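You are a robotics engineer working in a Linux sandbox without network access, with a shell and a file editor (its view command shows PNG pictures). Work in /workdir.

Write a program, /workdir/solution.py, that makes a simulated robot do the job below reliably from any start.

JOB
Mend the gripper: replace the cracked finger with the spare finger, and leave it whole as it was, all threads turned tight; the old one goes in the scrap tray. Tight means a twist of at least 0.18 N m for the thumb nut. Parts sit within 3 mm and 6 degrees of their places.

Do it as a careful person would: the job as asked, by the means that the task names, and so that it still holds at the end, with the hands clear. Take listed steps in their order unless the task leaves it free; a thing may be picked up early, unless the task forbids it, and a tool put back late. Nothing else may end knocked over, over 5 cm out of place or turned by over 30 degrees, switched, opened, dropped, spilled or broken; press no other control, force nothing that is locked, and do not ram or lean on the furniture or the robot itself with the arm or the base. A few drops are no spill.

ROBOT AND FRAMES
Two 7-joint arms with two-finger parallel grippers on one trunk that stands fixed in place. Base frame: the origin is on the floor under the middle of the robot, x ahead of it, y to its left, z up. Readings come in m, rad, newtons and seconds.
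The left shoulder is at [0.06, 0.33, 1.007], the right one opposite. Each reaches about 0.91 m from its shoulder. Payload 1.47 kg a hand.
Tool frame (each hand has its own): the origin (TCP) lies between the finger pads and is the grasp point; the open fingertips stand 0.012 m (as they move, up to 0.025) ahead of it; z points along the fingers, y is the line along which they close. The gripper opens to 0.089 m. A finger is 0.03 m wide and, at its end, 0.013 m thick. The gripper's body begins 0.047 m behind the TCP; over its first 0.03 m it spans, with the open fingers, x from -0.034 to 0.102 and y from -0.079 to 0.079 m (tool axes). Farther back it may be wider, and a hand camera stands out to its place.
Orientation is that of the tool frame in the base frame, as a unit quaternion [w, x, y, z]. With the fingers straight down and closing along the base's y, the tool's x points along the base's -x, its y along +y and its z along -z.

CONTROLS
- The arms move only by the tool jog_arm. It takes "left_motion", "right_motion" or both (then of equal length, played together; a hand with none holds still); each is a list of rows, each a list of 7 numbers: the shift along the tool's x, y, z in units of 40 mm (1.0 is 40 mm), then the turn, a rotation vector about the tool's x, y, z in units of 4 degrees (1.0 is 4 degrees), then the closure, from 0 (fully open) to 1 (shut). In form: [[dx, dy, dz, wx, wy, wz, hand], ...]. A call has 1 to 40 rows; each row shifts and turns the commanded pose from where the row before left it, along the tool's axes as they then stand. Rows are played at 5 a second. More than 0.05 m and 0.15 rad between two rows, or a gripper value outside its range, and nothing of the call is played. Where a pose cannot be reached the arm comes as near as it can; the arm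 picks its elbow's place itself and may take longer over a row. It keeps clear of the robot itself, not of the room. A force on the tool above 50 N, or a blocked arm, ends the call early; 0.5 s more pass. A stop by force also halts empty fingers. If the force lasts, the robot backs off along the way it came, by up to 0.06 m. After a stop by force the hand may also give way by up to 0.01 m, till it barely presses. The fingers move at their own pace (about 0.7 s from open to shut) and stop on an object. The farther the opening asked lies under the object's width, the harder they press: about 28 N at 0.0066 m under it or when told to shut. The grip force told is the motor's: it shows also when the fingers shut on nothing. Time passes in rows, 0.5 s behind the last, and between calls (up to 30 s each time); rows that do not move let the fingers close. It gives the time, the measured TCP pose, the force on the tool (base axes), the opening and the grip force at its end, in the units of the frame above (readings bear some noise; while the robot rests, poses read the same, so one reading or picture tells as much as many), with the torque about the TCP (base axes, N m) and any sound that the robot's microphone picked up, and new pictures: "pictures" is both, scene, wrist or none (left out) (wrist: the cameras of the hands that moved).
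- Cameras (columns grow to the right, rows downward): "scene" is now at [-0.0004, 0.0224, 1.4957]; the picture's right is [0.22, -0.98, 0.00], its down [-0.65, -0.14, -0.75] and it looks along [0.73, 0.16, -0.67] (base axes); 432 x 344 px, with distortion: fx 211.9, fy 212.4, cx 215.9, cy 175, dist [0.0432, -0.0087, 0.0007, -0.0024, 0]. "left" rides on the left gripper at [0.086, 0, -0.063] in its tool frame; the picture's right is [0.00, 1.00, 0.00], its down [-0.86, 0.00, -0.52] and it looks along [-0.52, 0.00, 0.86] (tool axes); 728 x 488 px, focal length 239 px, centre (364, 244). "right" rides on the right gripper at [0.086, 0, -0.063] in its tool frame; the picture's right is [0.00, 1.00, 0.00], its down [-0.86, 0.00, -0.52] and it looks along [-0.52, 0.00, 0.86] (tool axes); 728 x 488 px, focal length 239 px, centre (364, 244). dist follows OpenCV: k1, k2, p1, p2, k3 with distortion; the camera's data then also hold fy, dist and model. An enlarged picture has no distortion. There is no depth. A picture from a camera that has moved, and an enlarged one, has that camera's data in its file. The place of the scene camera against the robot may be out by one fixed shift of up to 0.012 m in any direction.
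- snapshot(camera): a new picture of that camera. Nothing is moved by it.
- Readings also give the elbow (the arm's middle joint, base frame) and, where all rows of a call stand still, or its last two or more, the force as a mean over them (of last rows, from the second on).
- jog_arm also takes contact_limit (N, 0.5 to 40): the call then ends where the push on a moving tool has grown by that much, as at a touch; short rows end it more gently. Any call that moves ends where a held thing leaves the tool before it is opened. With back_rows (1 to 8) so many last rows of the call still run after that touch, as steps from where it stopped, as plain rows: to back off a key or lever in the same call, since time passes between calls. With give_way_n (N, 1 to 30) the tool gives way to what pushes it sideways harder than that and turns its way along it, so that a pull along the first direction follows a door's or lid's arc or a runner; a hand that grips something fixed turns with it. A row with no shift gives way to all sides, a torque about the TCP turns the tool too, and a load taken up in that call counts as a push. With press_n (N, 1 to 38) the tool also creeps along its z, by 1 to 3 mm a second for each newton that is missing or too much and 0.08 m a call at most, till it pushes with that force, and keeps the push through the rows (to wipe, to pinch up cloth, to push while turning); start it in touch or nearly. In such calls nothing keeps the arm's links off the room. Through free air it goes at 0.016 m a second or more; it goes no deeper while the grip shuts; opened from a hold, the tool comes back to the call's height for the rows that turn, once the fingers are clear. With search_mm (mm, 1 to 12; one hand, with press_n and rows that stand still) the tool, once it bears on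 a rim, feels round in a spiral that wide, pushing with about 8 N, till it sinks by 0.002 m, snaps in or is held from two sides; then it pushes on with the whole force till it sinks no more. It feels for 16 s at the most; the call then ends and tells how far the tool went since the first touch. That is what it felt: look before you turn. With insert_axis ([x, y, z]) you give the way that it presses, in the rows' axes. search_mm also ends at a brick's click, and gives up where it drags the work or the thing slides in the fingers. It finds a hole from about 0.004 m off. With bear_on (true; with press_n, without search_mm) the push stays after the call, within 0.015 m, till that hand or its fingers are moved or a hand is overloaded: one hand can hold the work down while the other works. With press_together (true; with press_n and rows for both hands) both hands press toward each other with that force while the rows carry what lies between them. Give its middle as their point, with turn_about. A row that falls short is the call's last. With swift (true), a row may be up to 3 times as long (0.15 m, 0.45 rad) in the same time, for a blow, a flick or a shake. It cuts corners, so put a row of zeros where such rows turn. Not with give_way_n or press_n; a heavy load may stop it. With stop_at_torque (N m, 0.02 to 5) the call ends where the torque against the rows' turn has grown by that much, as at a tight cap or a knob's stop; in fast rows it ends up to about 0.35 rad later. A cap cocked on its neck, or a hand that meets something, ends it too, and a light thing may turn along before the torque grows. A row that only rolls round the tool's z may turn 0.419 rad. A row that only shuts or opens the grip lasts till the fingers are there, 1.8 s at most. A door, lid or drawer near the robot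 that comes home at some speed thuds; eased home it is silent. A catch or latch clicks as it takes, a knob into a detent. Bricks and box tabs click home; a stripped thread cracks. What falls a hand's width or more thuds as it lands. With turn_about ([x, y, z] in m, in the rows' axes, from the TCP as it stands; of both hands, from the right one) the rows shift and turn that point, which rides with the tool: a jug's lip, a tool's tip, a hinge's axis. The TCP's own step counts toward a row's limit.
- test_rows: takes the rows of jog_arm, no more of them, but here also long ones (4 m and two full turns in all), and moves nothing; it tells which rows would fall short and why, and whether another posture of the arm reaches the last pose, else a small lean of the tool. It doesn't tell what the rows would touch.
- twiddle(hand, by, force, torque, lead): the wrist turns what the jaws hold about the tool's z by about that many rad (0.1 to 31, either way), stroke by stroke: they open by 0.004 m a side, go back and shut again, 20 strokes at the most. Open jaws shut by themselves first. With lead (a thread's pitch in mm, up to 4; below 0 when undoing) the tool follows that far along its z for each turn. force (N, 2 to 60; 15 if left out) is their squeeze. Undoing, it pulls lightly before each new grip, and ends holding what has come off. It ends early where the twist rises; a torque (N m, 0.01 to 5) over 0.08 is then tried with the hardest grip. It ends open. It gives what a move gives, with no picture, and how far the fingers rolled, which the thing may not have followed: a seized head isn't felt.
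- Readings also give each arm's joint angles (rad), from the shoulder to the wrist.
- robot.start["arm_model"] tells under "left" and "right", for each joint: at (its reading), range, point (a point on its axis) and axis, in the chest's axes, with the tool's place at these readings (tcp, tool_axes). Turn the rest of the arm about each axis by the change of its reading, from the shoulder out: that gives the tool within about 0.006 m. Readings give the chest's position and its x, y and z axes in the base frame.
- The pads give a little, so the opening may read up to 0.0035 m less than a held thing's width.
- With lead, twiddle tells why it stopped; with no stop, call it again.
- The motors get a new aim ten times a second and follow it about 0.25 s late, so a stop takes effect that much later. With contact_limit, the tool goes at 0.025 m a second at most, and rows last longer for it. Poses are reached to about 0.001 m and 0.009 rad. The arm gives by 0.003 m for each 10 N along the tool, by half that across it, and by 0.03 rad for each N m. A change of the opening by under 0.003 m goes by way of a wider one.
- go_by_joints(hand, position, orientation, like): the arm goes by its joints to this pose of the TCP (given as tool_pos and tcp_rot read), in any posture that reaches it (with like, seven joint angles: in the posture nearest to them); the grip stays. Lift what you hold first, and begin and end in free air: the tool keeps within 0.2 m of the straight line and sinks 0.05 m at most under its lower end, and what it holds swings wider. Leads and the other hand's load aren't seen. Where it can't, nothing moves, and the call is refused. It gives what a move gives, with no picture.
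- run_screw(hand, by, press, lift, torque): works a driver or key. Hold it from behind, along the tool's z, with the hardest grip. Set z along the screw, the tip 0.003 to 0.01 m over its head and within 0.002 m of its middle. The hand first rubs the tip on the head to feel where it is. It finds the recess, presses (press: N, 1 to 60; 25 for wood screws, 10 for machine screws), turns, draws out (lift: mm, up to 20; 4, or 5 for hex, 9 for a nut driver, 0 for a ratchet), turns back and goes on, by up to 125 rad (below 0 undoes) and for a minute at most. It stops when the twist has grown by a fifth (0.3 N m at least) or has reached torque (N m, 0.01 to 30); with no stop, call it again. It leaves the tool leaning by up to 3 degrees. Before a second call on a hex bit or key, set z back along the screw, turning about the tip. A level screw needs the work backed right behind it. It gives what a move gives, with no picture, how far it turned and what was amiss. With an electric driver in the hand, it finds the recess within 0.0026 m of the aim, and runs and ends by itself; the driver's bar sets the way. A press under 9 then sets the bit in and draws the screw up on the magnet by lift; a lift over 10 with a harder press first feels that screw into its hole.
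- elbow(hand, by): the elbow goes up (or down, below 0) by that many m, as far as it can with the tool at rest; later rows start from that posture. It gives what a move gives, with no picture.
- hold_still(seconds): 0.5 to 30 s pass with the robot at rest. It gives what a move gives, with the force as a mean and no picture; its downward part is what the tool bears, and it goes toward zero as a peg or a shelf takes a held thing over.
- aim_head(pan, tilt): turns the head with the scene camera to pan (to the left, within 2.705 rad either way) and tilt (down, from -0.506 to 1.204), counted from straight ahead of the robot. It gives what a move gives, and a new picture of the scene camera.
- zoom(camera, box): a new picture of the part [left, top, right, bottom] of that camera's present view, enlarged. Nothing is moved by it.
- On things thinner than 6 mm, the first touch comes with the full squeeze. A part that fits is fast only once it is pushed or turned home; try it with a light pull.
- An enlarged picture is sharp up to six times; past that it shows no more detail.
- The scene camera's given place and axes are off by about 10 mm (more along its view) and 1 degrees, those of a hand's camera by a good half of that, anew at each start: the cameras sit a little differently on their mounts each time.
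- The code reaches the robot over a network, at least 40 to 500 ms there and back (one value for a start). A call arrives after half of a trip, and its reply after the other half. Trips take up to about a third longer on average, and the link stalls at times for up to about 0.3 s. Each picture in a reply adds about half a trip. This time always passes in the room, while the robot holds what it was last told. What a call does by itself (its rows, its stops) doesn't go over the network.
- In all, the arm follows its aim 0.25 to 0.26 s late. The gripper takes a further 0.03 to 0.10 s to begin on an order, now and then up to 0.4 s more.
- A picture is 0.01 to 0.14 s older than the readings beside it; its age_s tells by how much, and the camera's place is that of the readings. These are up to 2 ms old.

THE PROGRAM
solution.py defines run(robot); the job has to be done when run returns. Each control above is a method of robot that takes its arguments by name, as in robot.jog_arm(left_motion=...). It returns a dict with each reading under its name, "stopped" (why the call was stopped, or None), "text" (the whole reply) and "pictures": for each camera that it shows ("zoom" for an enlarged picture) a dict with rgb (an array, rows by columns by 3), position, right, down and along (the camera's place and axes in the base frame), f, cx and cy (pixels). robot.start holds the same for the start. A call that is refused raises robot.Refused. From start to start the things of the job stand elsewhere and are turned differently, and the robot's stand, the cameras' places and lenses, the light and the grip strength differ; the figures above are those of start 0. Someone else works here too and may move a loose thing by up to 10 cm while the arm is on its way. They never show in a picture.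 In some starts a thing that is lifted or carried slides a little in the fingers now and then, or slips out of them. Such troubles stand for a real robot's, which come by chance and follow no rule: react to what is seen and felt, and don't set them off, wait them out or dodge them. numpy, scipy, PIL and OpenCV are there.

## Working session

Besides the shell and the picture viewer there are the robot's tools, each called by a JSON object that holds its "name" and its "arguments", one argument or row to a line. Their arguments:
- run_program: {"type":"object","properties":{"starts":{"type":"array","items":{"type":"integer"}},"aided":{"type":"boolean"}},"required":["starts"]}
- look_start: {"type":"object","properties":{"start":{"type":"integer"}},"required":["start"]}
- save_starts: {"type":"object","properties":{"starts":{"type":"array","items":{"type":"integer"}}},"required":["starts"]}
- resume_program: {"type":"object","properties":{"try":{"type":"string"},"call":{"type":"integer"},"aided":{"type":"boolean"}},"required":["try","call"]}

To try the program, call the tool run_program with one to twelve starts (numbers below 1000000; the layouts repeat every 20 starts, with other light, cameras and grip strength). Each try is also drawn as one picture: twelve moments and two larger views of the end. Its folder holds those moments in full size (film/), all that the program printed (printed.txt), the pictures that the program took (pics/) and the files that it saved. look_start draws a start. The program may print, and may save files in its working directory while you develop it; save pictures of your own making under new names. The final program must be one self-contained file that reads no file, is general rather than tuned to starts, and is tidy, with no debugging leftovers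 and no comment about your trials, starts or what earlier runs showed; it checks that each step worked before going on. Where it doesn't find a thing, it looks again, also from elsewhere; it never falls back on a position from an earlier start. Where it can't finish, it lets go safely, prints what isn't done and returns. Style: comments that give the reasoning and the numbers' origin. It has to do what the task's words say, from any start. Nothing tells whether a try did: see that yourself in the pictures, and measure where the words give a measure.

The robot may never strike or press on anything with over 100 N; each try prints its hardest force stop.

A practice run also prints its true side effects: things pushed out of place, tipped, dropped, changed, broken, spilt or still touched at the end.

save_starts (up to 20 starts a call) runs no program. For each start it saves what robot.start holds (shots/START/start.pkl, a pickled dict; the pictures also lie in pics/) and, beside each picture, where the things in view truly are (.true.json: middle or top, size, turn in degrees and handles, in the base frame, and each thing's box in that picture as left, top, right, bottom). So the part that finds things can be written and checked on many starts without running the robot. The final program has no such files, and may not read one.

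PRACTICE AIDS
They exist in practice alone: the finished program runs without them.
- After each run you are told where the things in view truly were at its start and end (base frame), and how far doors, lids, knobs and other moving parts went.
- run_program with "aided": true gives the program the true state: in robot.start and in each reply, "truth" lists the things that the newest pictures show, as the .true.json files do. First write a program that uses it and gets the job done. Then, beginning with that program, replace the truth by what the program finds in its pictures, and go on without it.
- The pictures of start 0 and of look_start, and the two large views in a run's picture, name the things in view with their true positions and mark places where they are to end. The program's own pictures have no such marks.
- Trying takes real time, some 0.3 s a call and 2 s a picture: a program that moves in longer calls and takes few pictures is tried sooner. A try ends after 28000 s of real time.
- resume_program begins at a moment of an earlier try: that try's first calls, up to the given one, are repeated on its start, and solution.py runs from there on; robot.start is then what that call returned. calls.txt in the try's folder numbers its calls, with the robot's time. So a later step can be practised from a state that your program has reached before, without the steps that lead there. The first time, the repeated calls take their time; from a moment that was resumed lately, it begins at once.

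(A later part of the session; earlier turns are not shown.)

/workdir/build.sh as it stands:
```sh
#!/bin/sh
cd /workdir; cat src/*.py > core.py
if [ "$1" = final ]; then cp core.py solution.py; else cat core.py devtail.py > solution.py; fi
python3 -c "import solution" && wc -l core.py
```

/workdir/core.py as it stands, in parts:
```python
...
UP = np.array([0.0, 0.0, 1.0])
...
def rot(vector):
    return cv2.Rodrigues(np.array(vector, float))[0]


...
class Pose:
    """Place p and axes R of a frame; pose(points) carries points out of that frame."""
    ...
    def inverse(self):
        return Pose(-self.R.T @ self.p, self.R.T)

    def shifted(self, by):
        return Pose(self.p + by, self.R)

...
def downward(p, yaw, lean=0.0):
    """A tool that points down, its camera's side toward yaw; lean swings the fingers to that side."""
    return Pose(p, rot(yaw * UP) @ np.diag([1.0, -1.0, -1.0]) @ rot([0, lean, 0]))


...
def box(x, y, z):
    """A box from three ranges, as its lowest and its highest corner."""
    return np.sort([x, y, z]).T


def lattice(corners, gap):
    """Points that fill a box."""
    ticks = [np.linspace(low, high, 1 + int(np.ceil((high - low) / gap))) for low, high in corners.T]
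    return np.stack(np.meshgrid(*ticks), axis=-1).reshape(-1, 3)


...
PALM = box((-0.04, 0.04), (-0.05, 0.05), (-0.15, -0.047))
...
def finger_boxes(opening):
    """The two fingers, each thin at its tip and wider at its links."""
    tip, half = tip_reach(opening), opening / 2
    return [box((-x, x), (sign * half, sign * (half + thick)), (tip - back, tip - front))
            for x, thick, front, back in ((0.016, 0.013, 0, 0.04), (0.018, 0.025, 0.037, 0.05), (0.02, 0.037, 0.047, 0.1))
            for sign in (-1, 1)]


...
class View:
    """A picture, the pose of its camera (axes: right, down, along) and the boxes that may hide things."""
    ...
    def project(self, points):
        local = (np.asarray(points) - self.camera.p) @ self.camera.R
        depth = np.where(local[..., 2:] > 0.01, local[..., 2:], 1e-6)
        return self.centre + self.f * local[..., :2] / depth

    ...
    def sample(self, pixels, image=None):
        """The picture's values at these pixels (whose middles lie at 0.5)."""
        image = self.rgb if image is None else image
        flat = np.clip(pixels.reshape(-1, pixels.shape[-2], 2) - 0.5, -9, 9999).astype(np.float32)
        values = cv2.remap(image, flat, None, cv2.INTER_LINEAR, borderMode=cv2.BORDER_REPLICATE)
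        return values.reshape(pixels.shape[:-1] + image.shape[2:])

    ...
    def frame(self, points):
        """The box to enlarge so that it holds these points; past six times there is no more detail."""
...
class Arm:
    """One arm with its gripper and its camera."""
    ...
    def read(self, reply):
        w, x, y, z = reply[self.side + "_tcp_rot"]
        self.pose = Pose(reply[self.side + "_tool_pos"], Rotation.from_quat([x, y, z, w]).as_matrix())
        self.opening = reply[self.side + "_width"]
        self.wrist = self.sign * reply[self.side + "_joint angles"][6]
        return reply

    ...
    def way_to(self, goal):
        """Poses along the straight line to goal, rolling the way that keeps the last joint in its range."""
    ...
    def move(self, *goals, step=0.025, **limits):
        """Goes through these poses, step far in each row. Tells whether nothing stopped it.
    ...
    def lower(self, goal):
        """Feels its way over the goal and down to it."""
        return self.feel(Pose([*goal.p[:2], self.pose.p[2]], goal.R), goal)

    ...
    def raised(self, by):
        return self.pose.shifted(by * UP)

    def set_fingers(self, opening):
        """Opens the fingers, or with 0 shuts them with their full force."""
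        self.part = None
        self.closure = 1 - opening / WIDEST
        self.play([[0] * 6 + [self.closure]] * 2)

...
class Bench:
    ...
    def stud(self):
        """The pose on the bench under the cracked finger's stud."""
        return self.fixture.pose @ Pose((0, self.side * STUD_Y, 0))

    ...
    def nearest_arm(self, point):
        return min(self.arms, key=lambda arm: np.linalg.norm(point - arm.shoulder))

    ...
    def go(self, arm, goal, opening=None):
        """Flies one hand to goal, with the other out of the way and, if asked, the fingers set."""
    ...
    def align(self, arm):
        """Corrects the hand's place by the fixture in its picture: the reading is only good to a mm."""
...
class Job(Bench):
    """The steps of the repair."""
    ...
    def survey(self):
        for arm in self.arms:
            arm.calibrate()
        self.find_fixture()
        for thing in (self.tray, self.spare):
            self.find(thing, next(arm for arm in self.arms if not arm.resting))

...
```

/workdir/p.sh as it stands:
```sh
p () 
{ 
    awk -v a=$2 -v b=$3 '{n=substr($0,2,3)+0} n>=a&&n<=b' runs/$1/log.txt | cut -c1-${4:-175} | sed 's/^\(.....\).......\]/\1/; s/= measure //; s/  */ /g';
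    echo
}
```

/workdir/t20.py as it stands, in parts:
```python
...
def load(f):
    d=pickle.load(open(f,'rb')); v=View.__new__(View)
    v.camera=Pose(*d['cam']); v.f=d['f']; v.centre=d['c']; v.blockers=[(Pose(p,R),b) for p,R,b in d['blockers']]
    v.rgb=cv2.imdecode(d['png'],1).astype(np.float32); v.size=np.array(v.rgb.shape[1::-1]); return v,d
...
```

View /workdir/runs/039_start3017/film.png

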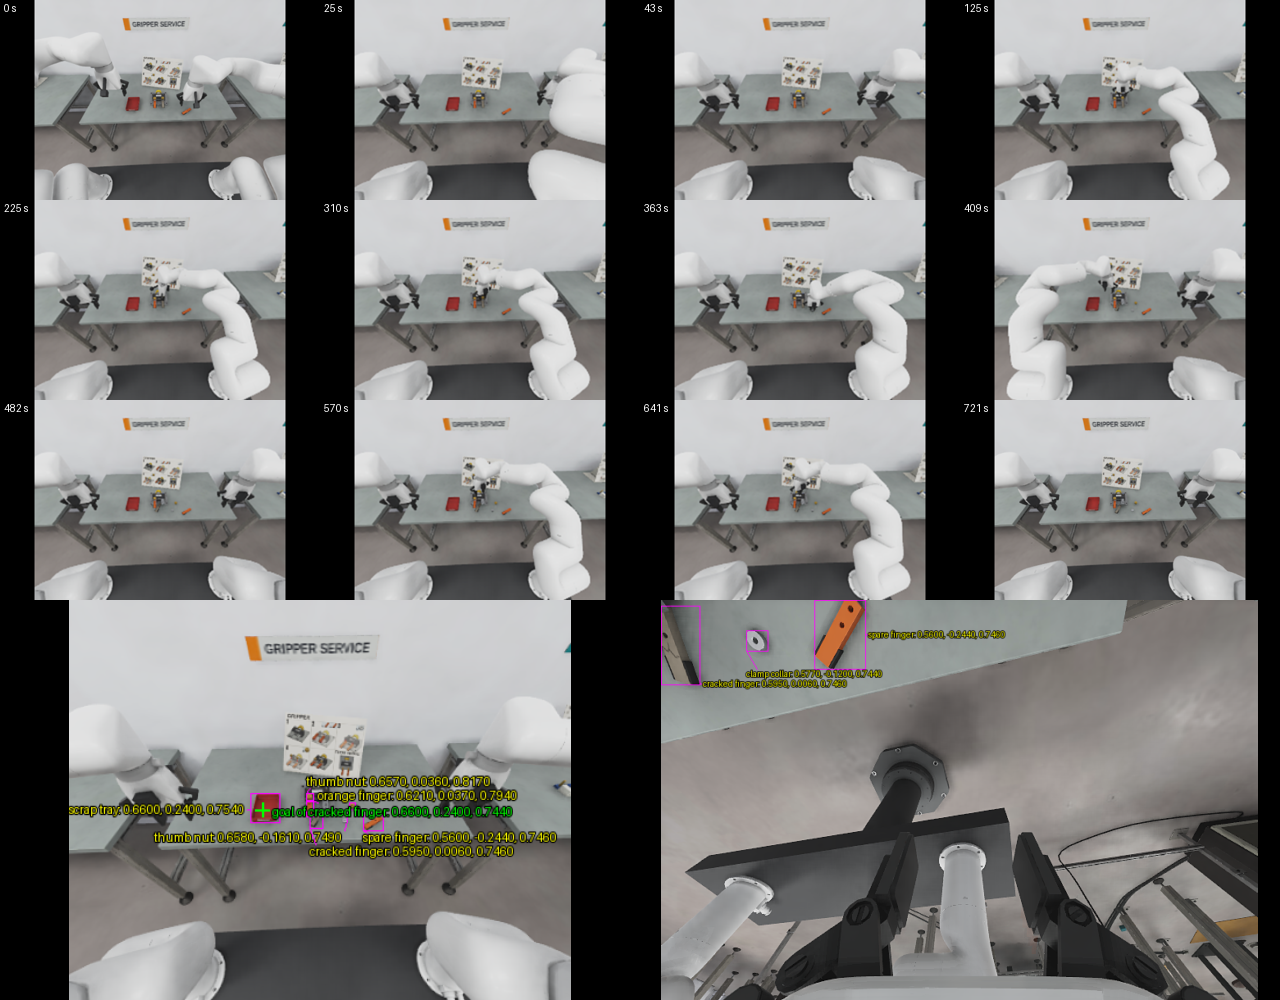

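```bash
cd /workdir && cat > slips.py <<'EOF'
import glob,re,sys
for f in sorted(glob.glob('runs/0[23]*/log.txt')):
    L=open(f).read().split('\n')
    if any('DROP' in l for l in L): continue
    for i,l in enumerate(L):
        if '> recover' in l:
            js=[k for k in range(i) if ' jog ' in L[k]]
            def pos(s):
                m=re.search(r'\[\s*(-?[\d.]+)\s+(-?[\d.]+)\s+(-?[\d.]+)\s*\] y',s); return [round(float(x)) for x in m.groups()] if m else None
            g=[k for k in js if re.search(r'(le|ri)=2 \[',L[k]) and not 'stopped' in L[k]][-1]
            t=lambda s: float(s[5:11])
            name=l.split('recover ')[1]
            nxt=[s for s in L[i:] if 'measure' in s and name.rsplit(' ',1)[0] in s and not s.endswith('None')]
            fo=nxt[0] if nxt else ''
            row=re.search(r'(?:le|ri)=(\d+)',L[js[-1]]).group(1); st=re.search(r'row (\d+)',L[js[-1]])
            print(f[5:-8].replace('start',''),name[:7],'grip',pos(L[g]),'n',len([k for k in js if k>g]),'from',pos(L[js[-2]]),'at',pos(L[js[-1]]),'row',st and st.group(1),'/',row,'dt %.1f'%(t(L[js[-1]])-t(L[g])),'found',pos(fo),fo.split('] y')[-1])
EOF
python3 slips.py; ls runs | wc -l
```

```text
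024_15 thumb n grip [1, -1, 98] n 9 from [0, -102, 59] at [1, -106, 42] row 12 / 19 dt 24.7 found [13, -126, 6] 110.4 t54.2
024_15 thumb n grip [32, -126, 28] n 2 from [33, -127, 38] at [-5, -108, 45] row None / 13 dt 5.7 found [6, -104, 0] 36.7 t0.0
034_116 cracked grip [-29, 0, 80] n 2 from [-29, -2, 111] at [-13, 112, 125] row 9 / 17 dt 7.1 found [3, 41, 11] 16.1 t7.0
034_116 thumb n grip [0, -101, 25] n 2 from [2, -101, 34] at [-1, -31, 113] row 10 / 10 dt 4.7 found [-83, -86, 18] 44.9 t180.0
034_116 thumb n grip [-74, -87, 32] n 3 from [-74, -123, 43] at [-74, -123, 43] row 1 / 9 dt 9.9 found [-76, -123, 0] 44.9 t0.0
034_117 thumb n grip [-1, 0, 100] n 4 from [-2, 1, 110] at [0, -71, 82] row 8 / 9 dt 9.6 found [39, -277, 13] -45.0 t89.9
034_117 thumb n grip [38, -264, 28] n 2 from [40, -264, 34] at [27, -172, 59] row 7 / 17 dt 4.2 found [36, -248, 1] -0.2 t0.1
035_116 thumb n grip [0, -1, 98] n 2 from [1, 0, 109] at [-2, -70, 84] row 8 / 9 dt 5.0 found [-2, -134, 18] 45.0 t180.0
035_127 spare f grip [-38, -131, 27] n 1 from [-38, -131, 27] at [-38, -130, 41] row None / 5 dt 1.6 found [-30, -160, 0] -67.9 t0.0
036_135 thumb n grip [-1, 1, 98] n 4 from [0, -1, 111] at [-2, -67, 71] row 11 / 13 dt 9.5 found [16, -126, 18] -0.2 t180.0
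036_136 spare f grip [-54, -209, 28] n 5 from [-27, -1, 120] at [-29, 2, 119] row 4 / 22 dt 15.4 found [-133, -161, -1] -96.7 t0.3
036_138 thumb n grip [-60, -82, 26] n 2 from [-62, -81, 32] at [-8, -13, 112] row 9 / 9 dt 4.2 found [-88, -66, 18] 0.3 t179.9
037_2042 thumb n grip [0, 0, 100] n 2 from [-1, -2, 111] at [37, -83, 67] row 9 / 11 dt 5.1 found [-21, -41, 21] 148.2 t106.2
038_3005 thumb n grip [-22, -103, 28] n 2 from [-20, -105, 35] at [-10, -46, 109] row 8 / 9 dt 3.9 found [-22, -95, 0] -44.9 t0.1
038_3005 thumb n grip [-21, -94, 28] n 2 from [-20, -92, 37] at [-8, -43, 107] row 8 / 9 dt 4.0 found [-70, -76, 13] 30.0 t90.1
039_3014 collar  grip [0, 0, 84] n 2 from [0, 0, 110] at [-1, -77, 72] row 8 / 8 dt 5.8 found [-189, -63, 10] 179.3 t89.9
039_3014 cracked grip [-28, 0, 77] n 2 from [-31, 0, 114] at [-11, 113, 124] row 9 / 17 dt 6.8 found [-1, 23, 13] -3.6 t5.8
039_3017 cracked grip [-27, 0, 79] n 2 from [-28, 1, 111] at [-7, 122, 123] row 9 / 17 dt 6.5 found [-3, 26, 8] -25.2 t6.5
180
```

```bash
cd /workdir && . ./p.sh; p 039_start3014 62 232 170 | sed 's/ q \[[^]]*\]//' | grep -v "calibrate\|= inspect\|> find\|> deliver" | head -130
```

```text
[ 62 246.4] right collar 0.43 0.63 [ 0.9 0.2 82.5] y3.5 t1.7
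[ 63 249.3] jog r ri=8 [ -1.4 -77.2 72.5] y13.7 t178.9 F [ 0 -1 -2] w 0.1 stopped in row 8 (right hand): the held thing left th
[ 64 250.3] > recover collar right
[ 65 251.5] jog r ri=2 [ -1.3 -74.7 73.3] y13.8 t178.8 F [1 0 0] w 4.1 
[ 66 252.4] jog r ri=1 [ -1.6 -76. 85.7] y13.8 t178.8 F [0 0 0] w 4.1 
[ 67 253.7] jog r ri=2 [ -1.5 -76. 85.8] y13.8 t178.8 F [0 0 0] w 60.6 
[ 74 253.7] right collar 0.16 s0.42 0.29 0.53 s0.40 0.12 0.00 s0.30 0.03 0.05 s0.41 0.49 0.50 0.77 [-189.2 -63.4 10. ] y179.3 t89.9
[ 74 253.7] > bring cracked finger in the scrap tray
[ 74 253.7] > pick cracked finger in the scrap tray
[ 74 253.7] = plan_grasp cracked finger in the scrap tray left [-29.3 0.1 75.3] y0.0 t180.0 open 0.036
[ 75 262.4] jog r ri=24 [-275.5 -355. 305.4] y-11.1 t179.6 F [ 0 0 -1] w 60.6 
[ 76 263.4] go_ r [-276.2 -355.1 307.7] y-11.1 t179.9 F [0 0 0] w 60.6 
[ 77 264.8] jog l le=2 [-278.4 425.1 307.5] y11.7 t179.7 F [ 1 -1 1] w 35.7 
[ 78 270.9] jog l le=28 [-28.5 0.1 119.1] y0.1 t179.7 F [0 0 0] w 35.7 
[ 79 270.9] left gripper 0.92 [ 0.6 36.8 0. ] y0.3 t0.1
[ 80 270.9] left cracked finger 0.99 [ 0.2 0.1 50.6] y0.4 t3.8
[ 81 276.3] jog l le=22 co=6 [-28.2 0.9 76.6] y0.6 t179.6 F [1 0 0] w 35.7 
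[ 82 277.6] jog l le=2 [-27.7 0.5 77. ] y0.6 t179.5 F [ 2 -2 0] w 20.2 
[ 83 282.0] jog l le=19 co=6 [-30.8 0.3 114. ] y0.6 t179.4 F [ 0 -1 -1] w 20.2 
[ 83 282.0] > place left in the scrap tray
[ 84 282.0] left cracked finger 0.92 [-2.9 0.4 86.3] y0.7 t3.2
[ 85 284.4] jog l le=17 [-11. 113. 123.6] y0.3 t178.9 F [1 2 0] w 0.1 stopped in row 9 (left hand): the held thing left the to
[ 86 285.4] > recover cracked finger left
[ 87 286.6] jog l le=2 [-12.1 109.3 122.5] y0.1 t178.9 F [0 0 0] w 4.0 
[ 88 287.3] jog l le=1 [-12.8 109.4 138.3] y0.1 t178.9 F [0 0 0] w 4.0 
[ 89 288.7] jog l le=2 [-13.6 108.8 139.4] y0.1 t179.0 F [0 0 0] w 59.9 
[ 98 288.7] left cracked finger s0.25 s0.20 s0.19 s0.29 0.08 0.24 s0.24 s0.20 s0.18 s0.16 s0.16 s0.20 s0.19 s0.15 [-0.8 23.1 13. ] y-3.6 t5.8
[ 98 288.7] > pick cracked finger in the scrap tray
[ 98 288.7] = plan_grasp cracked finger in the scrap tray None
[ 99 307.3] jog l le=24 [-276.2 426. 309.6] y11.5 t179.6 F [1 0 0] w 59.9 
[100 308.1] go_ l [-278.5 426.1 308.2] y11.6 t179.7 F [ 0 -1 0] w 59.9 
[101 314.0] jog r ri=26 [ -0.7 25.2 171.6] y28.4 t174.1 F [-1 0 0] w 60.6 
[105 314.0] right cracked finger 0.46 0.72 s0.42 0.42 0.65 s0.20 s0.20 s0.25 s0.22 s0.14 None
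[105 314.0] > drag_out cracked finger
[106 323.8] jog r ri=26 [-279.6 -355.3 304.1] y-11.3 t179.6 F [-1 0 1] w 60.6 
[107 324.5] go_ r [-275.2 -355.2 307.7] y-11.3 t179.7 F [0 0 0] w 60.6 
[108 325.9] jog l le=2 [-278.4 426.1 308.1] y11.6 t179.7 F [0 0 0] w 2.1 
[109 331.8] jog l le=27 [-68.2 26. 91.8] y-89.9 t179.7 F [1 0 0] w 2.1 
[110 331.8] left gripper 0.85 [ 0.4 35.9 -0. ] y0.2 t0.2
[111 337.9] jog l le=27 co=6 [-70.3 27.7 40.2] y-90.3 t179.7 F [0 0 2] w 2.1 
[112 341.9] jog l le=17 co=12 [-100.8 27.8 37.4] y-90.3 t179.8 F [1 1 2] w 2.4 
[113 342.8] jog l le=2 [-100.7 27.4 37.6] y-90.5 t180.0 F [-1 -1 3] w 4.7 
[114 343.7] jog l le=1 [-99.5 27.2 60.8] y-90.3 t179.9 F [0 0 0] w 4.7 
[115 345.1] jog l le=2 [-101.1 26.5 61.6] y-90.3 t179.9 F [-1 0 0] w 60.0 
[119 345.1] left cracked finger 0.44 0.13 s0.36 0.57 0.86 [-20. 18.9 8.5] y-4.3 t6.2
[120 345.1] left thumb nut 0.95 [-80.2 -84.4 0.1] y-0.6 t0.0
[127 345.1] left collar 0.19 s0.20 s0.48 0.56 0.52 0.22 s0.47 0.11 0.10 0.50 s0.39 0.52 0.53 0.39 None
[128 345.1] left cracked finger 0.57 0.92 [-20. 19.7 7.5] y-3.2 t4.8
[128 345.1] > pick cracked finger in the scrap tray
[128 345.1] = plan_grasp cracked finger in the scrap tray None
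[129 356.9] jog l le=28 [-278.2 424.1 305.3] y11.7 t180.0 F [ 1 -1 0] w 60.0 
[130 357.6] go_ l [-277.6 424.3 307.2] y11.7 t179.8 F [0 0 0] w 60.0 
[131 363.2] jog r ri=25 [-20.9 19.5 169.2] y28.6 t174.2 F [0 0 0] w 60.6 
[132 363.2] right cracked finger 0.55 0.76 [-18.9 19.9 7.3] y-3.5 t5.3
[132 363.2] = plan_grasp cracked finger in the scrap tray None
[132 363.2] > drag_out cracked finger
[133 369.7] jog r ri=25 [-274.5 -355.8 307.8] y-11.1 t179.7 F [ 1 1 -1] w 60.6 
[134 370.5] go_ r [-276.5 -354.3 307. ] y-11.1 t179.8 F [1 0 0] w 60.6 
[135 371.8] jog l le=2 [-278. 424.4 307.1] y11.7 t179.7 F [0 0 0] w 2.3 
[136 377.8] jog l le=27 [-86.2 24.4 95.4] y-89.9 t179.9 F [0 0 0] w 2.3 
[137 377.8] left gripper 0.85 [ 0.6 36.1 -0.1] y0.3 t0.2
[138 385.1] jog l le=32 co=6 [-87. 23.4 39.2] y-90.3 t179.7 F [0 0 0] w 2.3 stopped in row 32 (left hand): TOUCH
[139 389.0] jog l le=17 co=12 [-116.1 22.2 36.8] y-90.3 t179.7 F [1 0 2] w 2.3 
[140 390.0] jog l le=2 [-116.2 23.4 38.2] y-90.5 t179.7 F [0 1 2] w 4.9 
[141 390.9] jog l le=1 [-116.5 22.8 59.9] y-90.3 t179.7 F [-1 0 0] w 5.1 
[142 392.2] jog l le=2 [-116.5 22.7 60. ] y-90.3 t179.7 F [0 1 0] w 59.6 
[145 392.2] left cracked finger 0.12 0.17 s0.43 0.92 [-30.5 17.1 -0.2] y-3.2 t0.0
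[146 392.2] left thumb nut 0.98 [-78.3 -84.8 -0.4] y-0.6 t0.0
[151 392.2] left collar s0.24 s0.20 s0.49 0.29 0.27 0.28 s0.47 0.35 0.47 0.42 s0.45 0.12 0.09 0.40 None
[152 392.2] left cracked finger 0.87 [-30.5 17.1 -0.3] y-3.2 t0.0
[152 392.2] > pick cracked finger in the scrap tray
[152 392.2] = plan_grasp cracked finger in the scrap tray left [-108.3 21.5 29.2] y-3.2 t168.5 open 0.042
[153 397.9] jog l le=2 [-116.5 22.7 60. ] y-90.3 t179.7 F [ 0 -1 0] w 41.6 
[154 401.4] jog l le=15 [-108.6 23.8 90.8] y-3.2 t168.6 F [0 0 0] w 41.6 
[155 401.4] left cracked finger 0.86 [-31.5 18.9 -0.6] y-3.3 t0.1
[156 408.5] jog l le=32 co=6 [-109.7 23.6 30.1] y-3.5 t168.8 F [1 0 1] w 41.6 
[157 409.7] jog l le=2 [-109.8 23.8 30.2] y-3.5 t168.8 F [0 0 0] w 26.1 
[158 412.7] jog l le=12 co=6 [-126.2 37. 31.1] y-3.5 t168.8 F [0 0 0] w 26.1 
[159 414.2] jog l le=5 co=6 [-124.2 35.7 40. ] y-3.5 t168.8 F [0 1 0] w 26.1 
[159 414.2] > place left in the scrap tray
[160 414.2] left cracked finger 0.93 [-45.8 31. 10.6] y-3.6 t0.4
[161 418.8] jog l le=19 [-41.9 276.8 65.7] y0.3 t168.5 F [ 1 0 -1] w 26.1 
[162 418.8] = spot_tray 0.25 s0.63 s0.62 [ 2.1 276.8 0.3] y0.1 t0.0
[163 418.8] left cracked finger 0.97 [ 36.9 277. 37.5] y0.1 t0.4
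[164 423.9] jog l le=18 co=6 [-40.2 276.6 33.1] y0.1 t168.4 F [-1 0 -1] w 26.1 
[165 425.1] jog l le=2 [-40.2 276.6 33.1] y0.1 t168.4 F [ 1 0 -1] w 39.9 
[166 426.1] jog l le=2 [-39.4 277.2 63.7] y0.1 t168.4 F [ 0 -1 0] w 39.9 
[167 426.1] left cracked finger 0.96 [ 39.4 276.7 3.6] y0.2 t0.2
[168 426.1] = spot_tray 0.12 s0.59 s0.59 [ 2.1 276.8 0.3] y0.1 t0.0
[168 426.1] > bring thumb nut on the bench
[168 426.1] > bring collar on the bench
[168 426.1] > pick collar on the bench
[168 426.1] = plan_grasp collar on the bench right [-189.2 -45.7 28.1] y89.3 t168.5 open 0.039
[169 431.2] jog l le=20 [-278.4 426.3 310.3] y11.7 t179.7 F [-1 0 0] w 39.9 
[170 432.2] go_ l [-278.6 425.3 307.5] y11.7 t179.9 F [0 0 0] w 39.9 
[171 433.4] jog r ri=2 [-276.6 -354.3 307. ] y-11.1 t179.8 F [ 0 -1 0] w 38.2 
[172 438.3] jog r ri=22 [-188.8 -46.9 63.5] y89.6 t168.6 F [0 0 0] w 38.2 
[178 438.3] right collar s0.21 s0.21 s0.35 0.08 0.13 0.07 s0.30 0.16 0.16 0.19 s0.28 0.02 0.02 0.10 None
[179 444.1] jog r ri=10 [-190.5 -63.7 170.1] y29.6 t174.3 F [0 0 0] w 38.2 
[182 444.1] right collar 0.04 0.04 0.04 s0.20 s0.19 s0.19 s0.26 0.10 0.09 0.21 s0.22 s0.21 None
[183 450.1] jog r ri=18 [-277.9 -354.6 307. ] y-11.3 t179.9 F [ 0 0 -1] w 38.2 
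[184 450.9] go_ r [-276.2 -354.6 307.3] y-11.2 t179.8 F [ 0 -1 -1] w 38.2 
[185 456.8] jog l le=26 [-20.7 36.4 166.8] y-29.6 t174.5 F [0 0 0] w 39.9 
[193 456.8] left collar 0.20 0.29 s0.42 0.42 0.43 0.66 s0.35 0.51 0.52 0.52 s0.35 0.06 0.08 0.65 [-169. -17.1 22.3] y4.0 t89.9
[193 456.8] > pick collar on the bench
[193 456.8] = plan_grasp collar on the bench left [-167.8 -34.9 40.4] y-86.0 t168.5 open 0.039
[194 463.2] jog l le=11 [-167.5 -35.5 69.7] y-86.4 t168.5 F [1 0 0] w 39.9 
[202 463.2] left collar 0.67 s0.24 s0.31 0.35 0.30 0.19 s0.30 0.16 0.16 0.19 s0.25 0.17 0.20 0.20 None
[203 472.9] jog l le=28 [-280.6 423.8 306.5] y11.8 t179.9 F [0 0 0] w 39.9 
[204 473.8] go_ l [-279.4 425.2 307.1] y11.8 t179.8 F [1 0 0] w 39.9 
[205 478.6] jog r ri=20 [-168.8 -17. 170.6] y33.1 t174.1 F [ 1 0 -1] w 38.2 
[213 478.6] right collar 0.30 s0.21 s0.32 0.15 0.15 0.17 s0.30 0.23 0.23 0.43 s0.28 0.08 0.09 0.09 None
[214 486.8] jog r ri=20 [-276.6 -355.7 307.3] y-11.3 t179.8 F [1 0 1] w 38.2 
[215 487.6] go_ r [-277.1 -355.2 306.9] y-11.2 t179.7 F [1 0 0] w 38.2 
[216 493.5] jog l le=26 [-20.2 34.2 171.3] y-29.8 t174.4 F [0 0 1] w 39.9 
[225 493.5] left collar 0.25 0.35 s0.42 0.43 0.40 0.64 s0.34 0.49 0.49 0.65 s0.33 0.06 0.05 0.07 [-176.9 -20. 16.6] y3.9 t89.9
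[225 493.5] > pick collar on the bench
[225 493.5] = plan_grasp collar on the bench left [-175.7 -37.8 34.7] y-86.0 t168.5 open 0.039
[226 500.1] jog l le=12 [-176.9 -36.2 60.4] y-85.9 t168.5 F [ 0 -1 0] w 39.9 
[226 500.1] = OFF [-1.2 1.6 -4.3] 0.002
[232 500.1] left collar s0.25 s0.23 s0.31 0.28 0.31 0.14 s0.27 0.12 0.11 0.28 s0.26 0.19 0.17 0.19 None
```

```bash
cd /workdir && sed -n 1,109p src/10_geometry.py | grep -n "def downward" -A8; cat > exp_hand.py <<'EOF'

def run(robot):
    import pickle
    arm = Arm(robot, "right"); other = Arm(robot, "left")
    other.move(*other.way_to(downward(other.shoulder + (0.32, 0.06, 0.04), 0.2))[1:])
    out = []
    robot.aim_head(pan=-0.15, tilt=0.6)
    for yaw, lean, opens in ((0, -0.5, (0.002, 0.02, 0.036, 0.06)), (np.pi / 2, 0, (0.002,))):
        goal = downward(np.array([0.40, -0.05, 1.15]), 0, -0.6) @ Pose(np.zeros(3), rot((0, 0, -yaw)))
        arm.move(*arm.way_to(goal)[1:])
        for o in opens:
            arm.set_fingers(o); arm.read(robot.hold_still(seconds=0.8))
            view = View(robot.snapshot(camera="scene")["pictures"]["scene"])
            pts = arm.pose(lattice(box((-0.02, 0.02), (-0.09, 0.09), (-0.09, 0.04)), 0.05))
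            pic = robot.zoom(camera="scene", box=view.frame(pts))["pictures"]["zoom"]
            out.append((dict(pic), arm.pose.p, arm.pose.R, arm.opening))
    pickle.dump(out, open("hand.pkl", "wb"))
EOF
cat core.py exp_hand.py > solution.py
```

```text
107:def downward(p, yaw, lean=0.0):
108-    """A tool that points down, its camera's side toward yaw; lean swings the fingers to that side."""
109-    return Pose(p, rot(yaw * UP) @ np.diag([1.0, -1.0, -1.0]) @ rot([0, lean, 0]))
```

{"name": "run_program", "arguments": {
  "starts": [0]
}}

```text
start 0: the program ran to its end; ended at 36 s after 24 calls; force stops 0; side effects: none; picture: runs/040_start0/film.png
truly, at the start (base frame, m): orange finger middle [0.62, 0.136, 0.794], turned -90.0 degrees; spare finger middle [0.541, -0.102, 0.746], turned -169.0 degrees; clamp collar middle [0.657, 0.064, 0.804], turned -90.0 degrees; thumb nut middle [0.657, 0.136, 0.817], turned -90.0 degrees; thumb nut middle [0.657, 0.064, 0.817], turned -90.0 degrees; cracked finger middle [0.62, 0.064, 0.794], turned -90.0 degrees; scrap tray top [0.66, 0.34, 0.744], turned 90.0 degrees; scrap tray middle [0.66, 0.34, 0.754], turned -90.0 degrees
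truly, at the end (base frame, m): orange finger middle [0.62, 0.136, 0.794], turned -90.0 degrees; spare finger middle [0.541, -0.102, 0.746], turned -169.0 degrees; clamp collar middle [0.657, 0.064, 0.804], turned -90.0 degrees; thumb nut middle [0.657, 0.136, 0.817], turned -90.0 degrees; thumb nut middle [0.657, 0.064, 0.817], turned -90.0 degrees; cracked finger middle [0.62, 0.064, 0.794], turned -90.0 degrees; scrap tray top [0.66, 0.34, 0.744], turned 90.0 degrees; scrap tray middle [0.66, 0.34, 0.754], turned -90.0 degrees
```

```bash
cd /workdir && ./build.sh && cat > t31.py <<'EOF'
import pickle, sys
from core import *
out = pickle.load(open('runs/040_start0/hand.pkl','rb'))
ims=[]
for pic,p,R,o in out:
    v = View(pic); P = Pose(p,R)
    # rectify onto the tool's y-z plane at x=-0.016 (or x-z plane for the last)
    last = pic is out[-1][0]
    a = np.arange(-0.08,0.08,0.00025); z = np.arange(-0.10,0.045,0.00025)
    A,Z = np.meshgrid(a,z)
    pts = np.stack([A, np.zeros_like(A), Z],-1) if last else np.stack([np.zeros_like(A),A,Z],-1)
    im = v.sample(v.project(P(pts.reshape(-1,3)).reshape(pts.shape))).clip(0,255)
    im = (255*(im/255)**0.6).astype(np.uint8)[...,::-1].copy()
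    px = lambda y,zz: (int((y+0.08)/0.00025), int((zz+0.10)/0.00025))
    for b in [*finger_boxes(o), PALM]:
        k = 0 if last else 1
        cv2.rectangle(im, px(b[0,k],b[0,2]), px(b[1,k],b[1,2]), (0,255,0), 1)
    cv2.putText(im, f'{o*1e3:.0f}', (10,30), 0, 1, (0,0,255), 2)
    ims.append(im)
cv2.imwrite('v/m.png', np.vstack([np.hstack(ims[:2]), np.hstack([ims[2], ims[4]])]))
EOF
python3 t31.py
```

```text
1621 core.py
```

View /workdir/v/m.png

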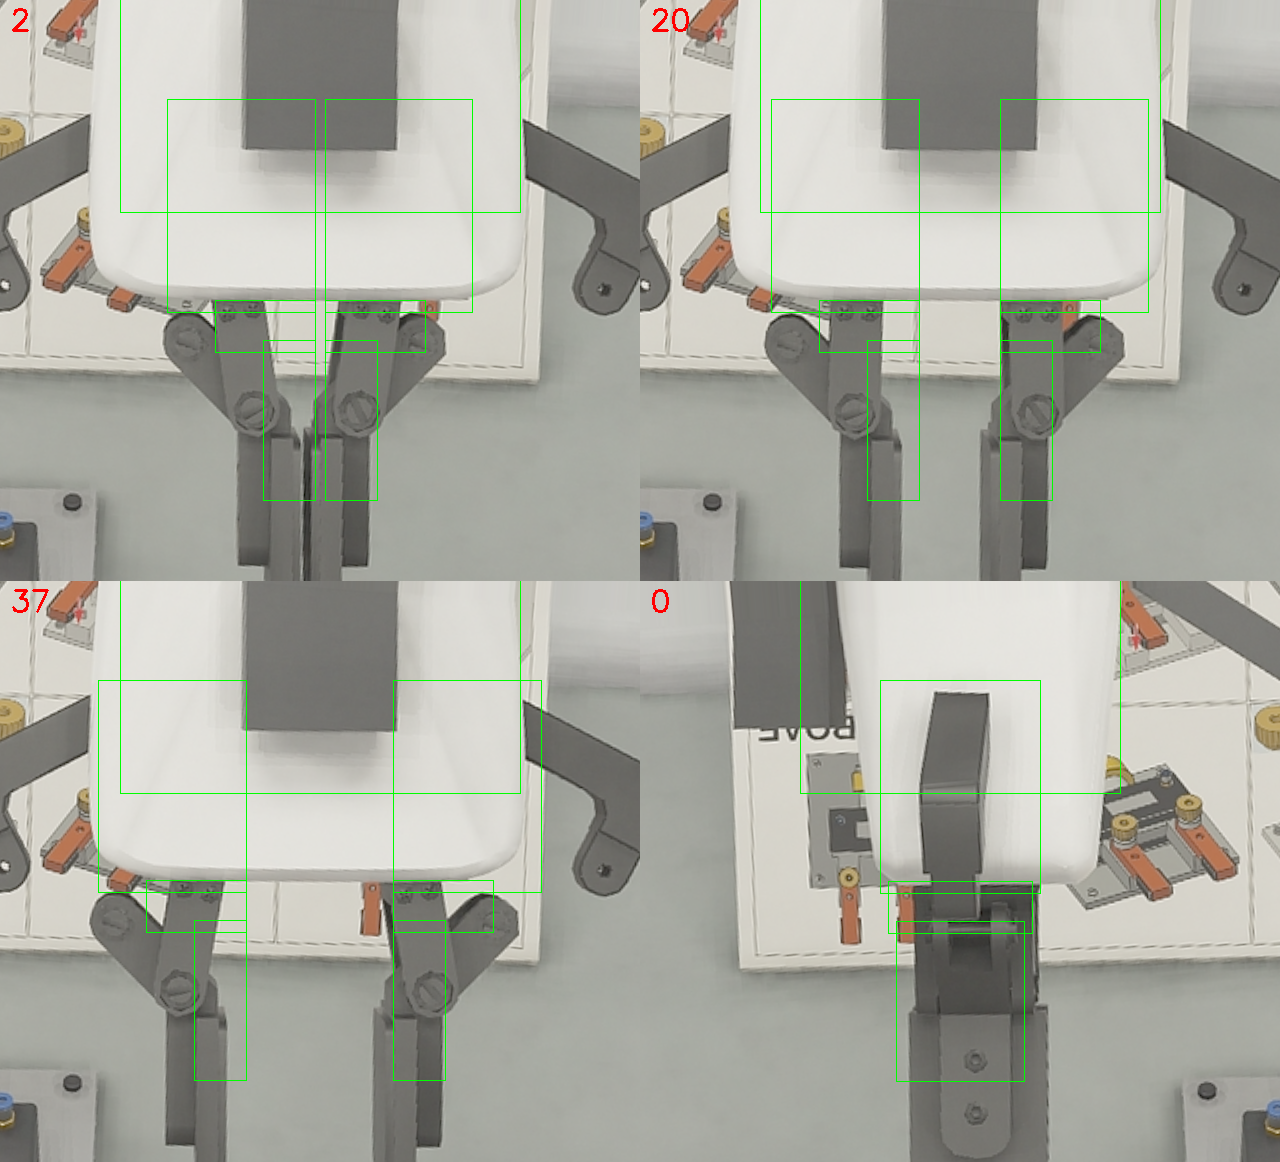

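```bash
cd /workdir && cat > t31.py <<'EOF'
import pickle, sys
from core import *
out = pickle.load(open('runs/040_start0/hand.pkl','rb'))
ims=[]
dz=float(sys.argv[1])
for pic,p,R,o in out:
    last = pic is out[-1][0]
    v = View(pic); P = Pose(p,R) @ Pose((0.005*last,-0.0052*(not last),dz))
    a = np.arange(-0.09,0.09,0.0003); z = np.arange(-0.10,0.035,0.0003)
    A,Z = np.meshgrid(a,z)
    pts = np.stack([A, np.zeros_like(A), Z],-1) if last else np.stack([np.zeros_like(A),A,Z],-1)
    im = v.sample(v.project(P(pts.reshape(-1,3)).reshape(pts.shape))).clip(0,255)
    im = (255*(im/255)**0.6).astype(np.uint8)[...,::-1].copy()
    px = lambda y,zz: (int((y+0.09)/0.0003), int((zz+0.10)/0.0003))
    for b in [*finger_boxes(o), PALM]:
        k = 0 if last else 1
        cv2.rectangle(im, px(b[0,k],b[0,2]), px(b[1,k],b[1,2]), (0,255,0), 1)
    cv2.putText(im, f'{o*1e3:.0f}', (10,30), 0, 1, (0,0,255), 2)
    ims.append(im)
cv2.imwrite('v/m.png', np.vstack([np.hstack(ims[:2]), np.hstack([ims[3], ims[4]])]))
EOF
python3 t31.py 0.022
```

```text
(no output)
```

View /workdir/v/m.png

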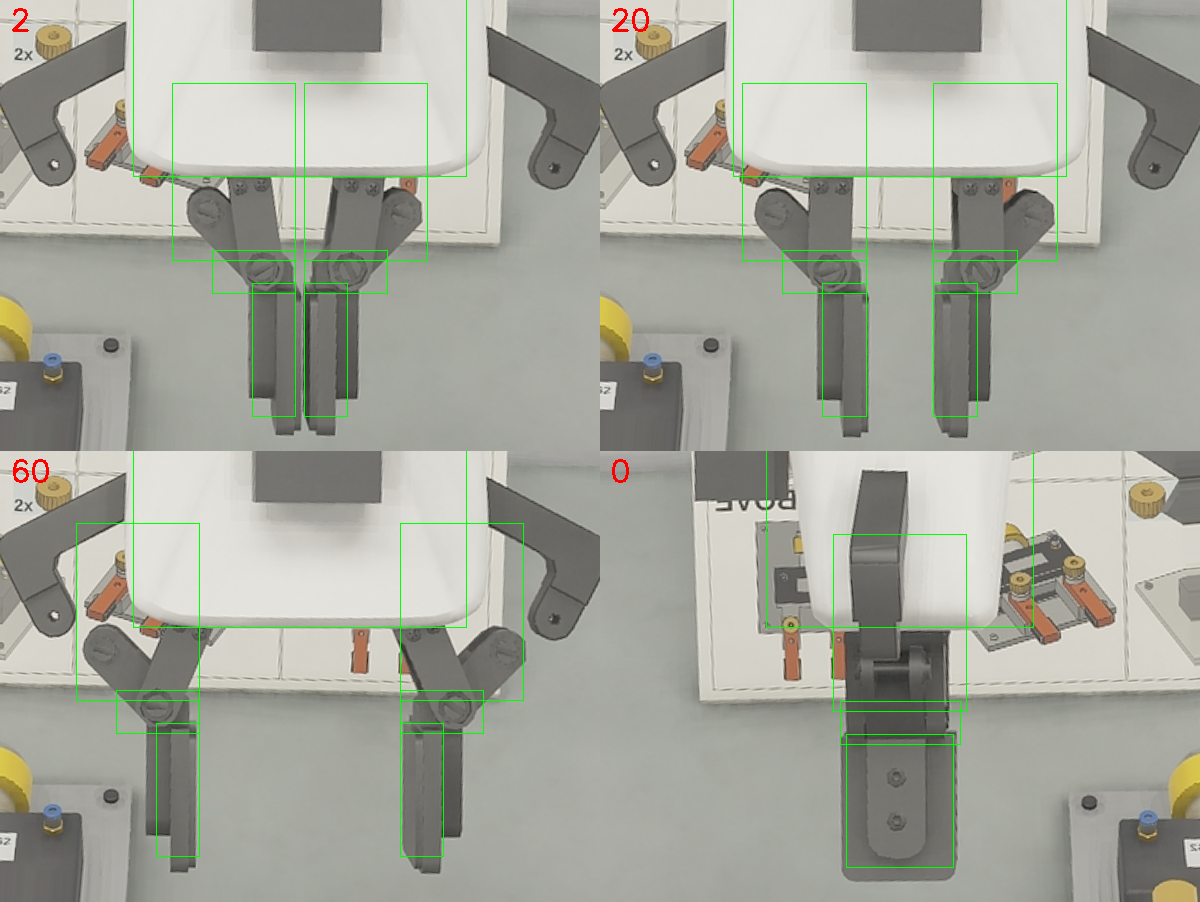

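```bash
cd /workdir && cat > exp_hand.py <<'EOF'

def run(robot):
    job = Job(robot); job.survey()
    arm = job.nearest_arm(job.stud.p)
    inv = job.stud.inverse()
    for x, y, yaw, o in [(-0.06, -0.013 - d, 0, 0.002) for d in (0.012, 0.016, 0.02, 0.025, 0.03, 0.035, 0.04, 0.05, 0.07)] + \
            [(-0.06, -0.013 - d, np.pi / 2, 0.002) for d in (0.017, 0.02, 0.025, 0.03)] + [(-0.06, 0.036, np.pi / 2, 0.002), (-0.06, 0.036, 0, 0.002), (-0.125, 0.036, 0, 0.002), (-0.125, 0, 0, 0.002), (-0.06, -0.063, 0, 0.036)]:
        goal = downward(job.stud((x, y, 0.028)), job.stud.yaw + yaw)
        job.go(arm, goal.shifted(0.07 * UP), o)
        job.align(arm)
        ok = arm.lower(goal)
        r = arm.read(robot.hold_still(seconds=0.5))
        print(x, y, round(yaw, 1), o, "free" if ok else "TOUCH", np.round(1e3 * inv(arm.pose.p), 1), np.round(r[arm.side + "_force"], 1), np.round(r[arm.side + "_torque"], 2), arm.side)
        arm.move(arm.raised(0.105 - inv(arm.pose.p)[2]))
EOF
cat core.py exp_hand.py > solution.py
```

```text
(no output)
```

{"name": "run_program", "arguments": {
  "starts": [10]
}}

```text
start 10: the program ran to its end; ended at 253 s after 111 calls; force stops 0; side effects: none; picture: runs/041_start10/film.png
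truly, at the start (base frame, m): orange finger middle [0.621, 0.036, 0.794], turned -90.0 degrees; clamp collar middle [0.657, 0.036, 0.804], turned -90.0 degrees; spare finger middle [0.596, -0.26, 0.746], turned -83.0 degrees; clamp collar middle [0.657, -0.036, 0.804], turned -90.0 degrees; thumb nut middle [0.657, 0.036, 0.817], turned -90.0 degrees; thumb nut middle [0.657, -0.036, 0.817], turned -90.0 degrees; cracked finger middle [0.621, -0.036, 0.794], turned -90.0 degrees; scrap tray top [0.66, 0.24, 0.744], turned 90.0 degrees
truly, at the end (base frame, m): orange finger middle [0.621, 0.036, 0.794], turned -90.0 degrees; clamp collar middle [0.657, 0.036, 0.804], turned -90.0 degrees; spare finger middle [0.596, -0.26, 0.746], turned -83.0 degrees; clamp collar middle [0.657, -0.036, 0.804], turned -90.0 degrees; thumb nut middle [0.657, 0.036, 0.817], turned -90.0 degrees; thumb nut middle [0.657, -0.036, 0.817], turned -90.0 degrees; cracked finger middle [0.621, -0.036, 0.794], turned -90.0 degrees; scrap tray top [0.66, 0.24, 0.744], turned 90.0 degrees; scrap tray middle [0.66, 0.24, 0.754], turned -90.0 degrees; leaflet middle [1.012, -0.138, 0.873], turned -100.0 degrees
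-0.06 -0.025 0 0.002 TOUCH [-60.2 -25.2  82.9] [-0.7 -0.6  1.6] [ 0.04  0.02 -0.02] right
-0.06 -0.028999999999999998 0 0.002 TOUCH [-59.5 -29.5  48.8] [-0.1 -2.9  1.6] [ 0.1  -0.03  0.02] right
-0.06 -0.033 0 0.002 TOUCH [-60.8 -33.9  47.9] [-0.9  0.   0.6] [ 0.03 -0.02  0.01] right
-0.06 -0.038 0 0.002 TOUCH [-60.2 -38.7  48.6] [-0.4  0.1 -0.1] [-0.02  0.   -0.01] right
-0.06 -0.043 0 0.002 TOUCH [-61.2 -41.2  48.6] [ 0.3 -0.3 -0.3] [0.01 0.02 0.01] right
-0.06 -0.048 0 0.002 TOUCH [-61.2 -47.5  47.3] [-0.2  0.3  0.6] [ 0.    0.   -0.02] right
-0.06 -0.053 0 0.002 TOUCH [-60.3 -52.8  45.5] [ 0.1 -2.3 -0.1] [ 0.08  0.03 -0.03] right
-0.06 -0.063 0 0.002 free [-62.  -61.   28.3] [-1.   0.7 -0.1] [ 0.    0.02 -0.03] right
-0.06 -0.083 0 0.002 free [-60.9 -82.5  25.9] [-0.1 -0.8 -0.4] [-0.01 -0.01  0.  ] right
-0.06 -0.03 1.6 0.002 TOUCH [-60.5 -28.6  40.8] [-0.7  0.3  0.4] [ 0.04 -0.06  0.  ] right
-0.06 -0.033 1.6 0.002 free [-59.8 -34.   27.1] [-1.3  0.2  0.1] [0.01 0.04 0.  ] right
-0.06 -0.038 1.6 0.002 free [-61.9 -40.3  28.7] [ 0.   0.1 -0.4] [-0.03 -0.01  0.04] right
-0.06 -0.043 1.6 0.002 free [-62.  -41.7  30.8] [0.9 0.4 0.3] [ 0.    0.   -0.01] right
-0.06 0.036 1.6 0.002 free [-61.5  36.6  26.7] [ 0.2 -0.8  0.1] [ 0.02 -0.01 -0.01] right
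-0.06 0.036 0 0.002 TOUCH [-60.6  35.1  47.4] [ 0.  -0.3  0.3] [-0.04  0.   -0.01] right
-0.125 0.036 0 0.002 free [-125.6   36.6   27.7] [ 0.3 -0.2 -0.8] [ 0.02 -0.01  0.01] right
-0.125 0 0 0.002 free [-127.1   -0.6   25.5] [-0.2  0.6  0.2] [0.03 0.   0.01] right
-0.06 -0.063 0 0.036 TOUCH [-60.8 -62.5  41.4] [-0.9 -0.3  0.6] [0.05 0.   0.01] right
```

```bash
cd /workdir && cat > exp_hand.py <<'EOF'

def run(robot):
    job = Job(robot); job.survey()
    arm = job.nearest_arm(job.stud.p)
    inv = job.stud.inverse()
    tests = [(-0.068, -0.013 - o / 2 - d, 0, o, 0.059) for o in (0.02, 0.03, 0.042, 0.06) for d in (0.016, 0.021, 0.026, 0.031, 0.036, 0.041)]
    tests += [(0, -0.013 - d, 0, 0.03, 0.086) for d in (0.06, 0.07, 0.08, 0.09)]
    tests += [(-0.068, -0.013 - d, 0, 0.002, 0.059) for d in (0.043, 0.046)]
    for x, y, yaw, o, top in tests:
        goal = downward(job.stud((x, y, 0.028)), job.stud.yaw + yaw)
        arm.set_fingers(o) if abs(arm.opening - o) > 0.003 else None
        job.go(arm, goal.shifted(0.07 * UP), o)
        job.align(arm)
        ok = arm.lower(goal)
        p = inv(arm.pose.p)
        print(f"open {arm.opening*1e3:.0f} x {x} from centre {(-p[1]-0.013)*1e3:.1f} from face {(-p[1]-0.013-arm.opening/2)*1e3:.1f}", "free" if ok else "TOUCH", f"z_tool {(p[2]-top)*1e3:.1f}")
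        arm.move(arm.raised(0.115 - inv(arm.pose.p)[2]))
EOF
cat core.py exp_hand.py > solution.py
```

```text
(no output)
```

{"name": "run_program", "arguments": {
  "starts": [10]
}}

```text
start 10: the program ran to its end; ended at 369 s after 145 calls; force stops 0; side effects: none; picture: runs/042_start10/film.png
truly, at the start (base frame, m): orange finger middle [0.621, 0.036, 0.794], turned -90.0 degrees; clamp collar middle [0.657, 0.036, 0.804], turned -90.0 degrees; spare finger middle [0.596, -0.26, 0.746], turned -83.0 degrees; clamp collar middle [0.657, -0.036, 0.804], turned -90.0 degrees; thumb nut middle [0.657, 0.036, 0.817], turned -90.0 degrees; thumb nut middle [0.657, -0.036, 0.817], turned -90.0 degrees; cracked finger middle [0.621, -0.036, 0.794], turned -90.0 degrees; scrap tray top [0.66, 0.24, 0.744], turned 90.0 degrees
truly, at the end (base frame, m): orange finger middle [0.621, 0.036, 0.794], turned -90.0 degrees; clamp collar middle [0.657, 0.036, 0.804], turned -90.0 degrees; spare finger middle [0.596, -0.26, 0.746], turned -83.0 degrees; clamp collar middle [0.657, -0.036, 0.804], turned -90.0 degrees; thumb nut middle [0.657, 0.036, 0.817], turned -90.0 degrees; thumb nut middle [0.657, -0.036, 0.817], turned -90.0 degrees; cracked finger middle [0.62, -0.036, 0.794], turned -90.0 degrees; scrap tray top [0.66, 0.24, 0.744], turned 90.0 degrees; scrap tray middle [0.66, 0.24, 0.754], turned -90.0 degrees; leaflet middle [1.012, -0.138, 0.873], turned -100.0 degrees
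open 20 x -0.068 from centre 26.1 from face 16.2 TOUCH z_tool -15.3
open 20 x -0.068 from centre 31.7 from face 21.8 TOUCH z_tool -15.0
open 20 x -0.068 from centre 35.4 from face 25.5 TOUCH z_tool -14.4
open 20 x -0.068 from centre 40.1 from face 30.2 TOUCH z_tool -15.2
open 20 x -0.068 from centre 43.2 from face 33.0 TOUCH z_tool -15.6
open 20 x -0.068 from centre 50.0 from face 40.0 free z_tool -33.9
open 30 x -0.068 from centre 32.0 from face 17.1 TOUCH z_tool -18.2
open 30 x -0.068 from centre 34.4 from face 19.2 TOUCH z_tool -17.0
open 30 x -0.068 from centre 40.1 from face 24.9 TOUCH z_tool -18.3
open 30 x -0.068 from centre 44.6 from face 29.6 TOUCH z_tool -16.7
open 30 x -0.068 from centre 51.1 from face 35.9 TOUCH z_tool -17.7
open 30 x -0.068 from centre 56.5 from face 41.6 free z_tool -29.1
open 42 x -0.068 from centre 37.2 from face 16.1 TOUCH z_tool -19.6
open 42 x -0.068 from centre 40.7 from face 19.5 TOUCH z_tool -21.3
open 42 x -0.068 from centre 46.1 from face 24.9 TOUCH z_tool -21.2
open 42 x -0.068 from centre 52.4 from face 31.2 TOUCH z_tool -20.2
open 42 x -0.068 from centre 54.4 from face 33.1 TOUCH z_tool -22.6
open 42 x -0.068 from centre 62.0 from face 41.0 free z_tool -32.8
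open 60 x -0.068 from centre 48.6 from face 18.6 TOUCH z_tool -25.3
open 60 x -0.068 from centre 49.4 from face 19.2 free z_tool -27.5
open 61 x -0.068 from centre 54.1 from face 23.7 free z_tool -28.7
open 61 x -0.068 from centre 59.4 from face 28.9 free z_tool -28.6
open 61 x -0.068 from centre 65.4 from face 35.0 free z_tool -30.8
open 60 x -0.068 from centre 68.9 from face 38.9 free z_tool -32.8
open 30 x 0 from centre 59.2 from face 44.3 TOUCH z_tool -58.5
open 30 x 0 from centre 68.8 from face 53.9 free z_tool -57.5
open 30 x 0 from centre 79.4 from face 64.5 free z_tool -60.6
open 30 x 0 from centre 88.0 from face 73.1 free z_tool -58.7
open 2 x -0.068 from centre 43.1 from face 41.8 free z_tool -31.9
open 2 x -0.068 from centre 46.4 from face 45.1 free z_tool -34.9
```

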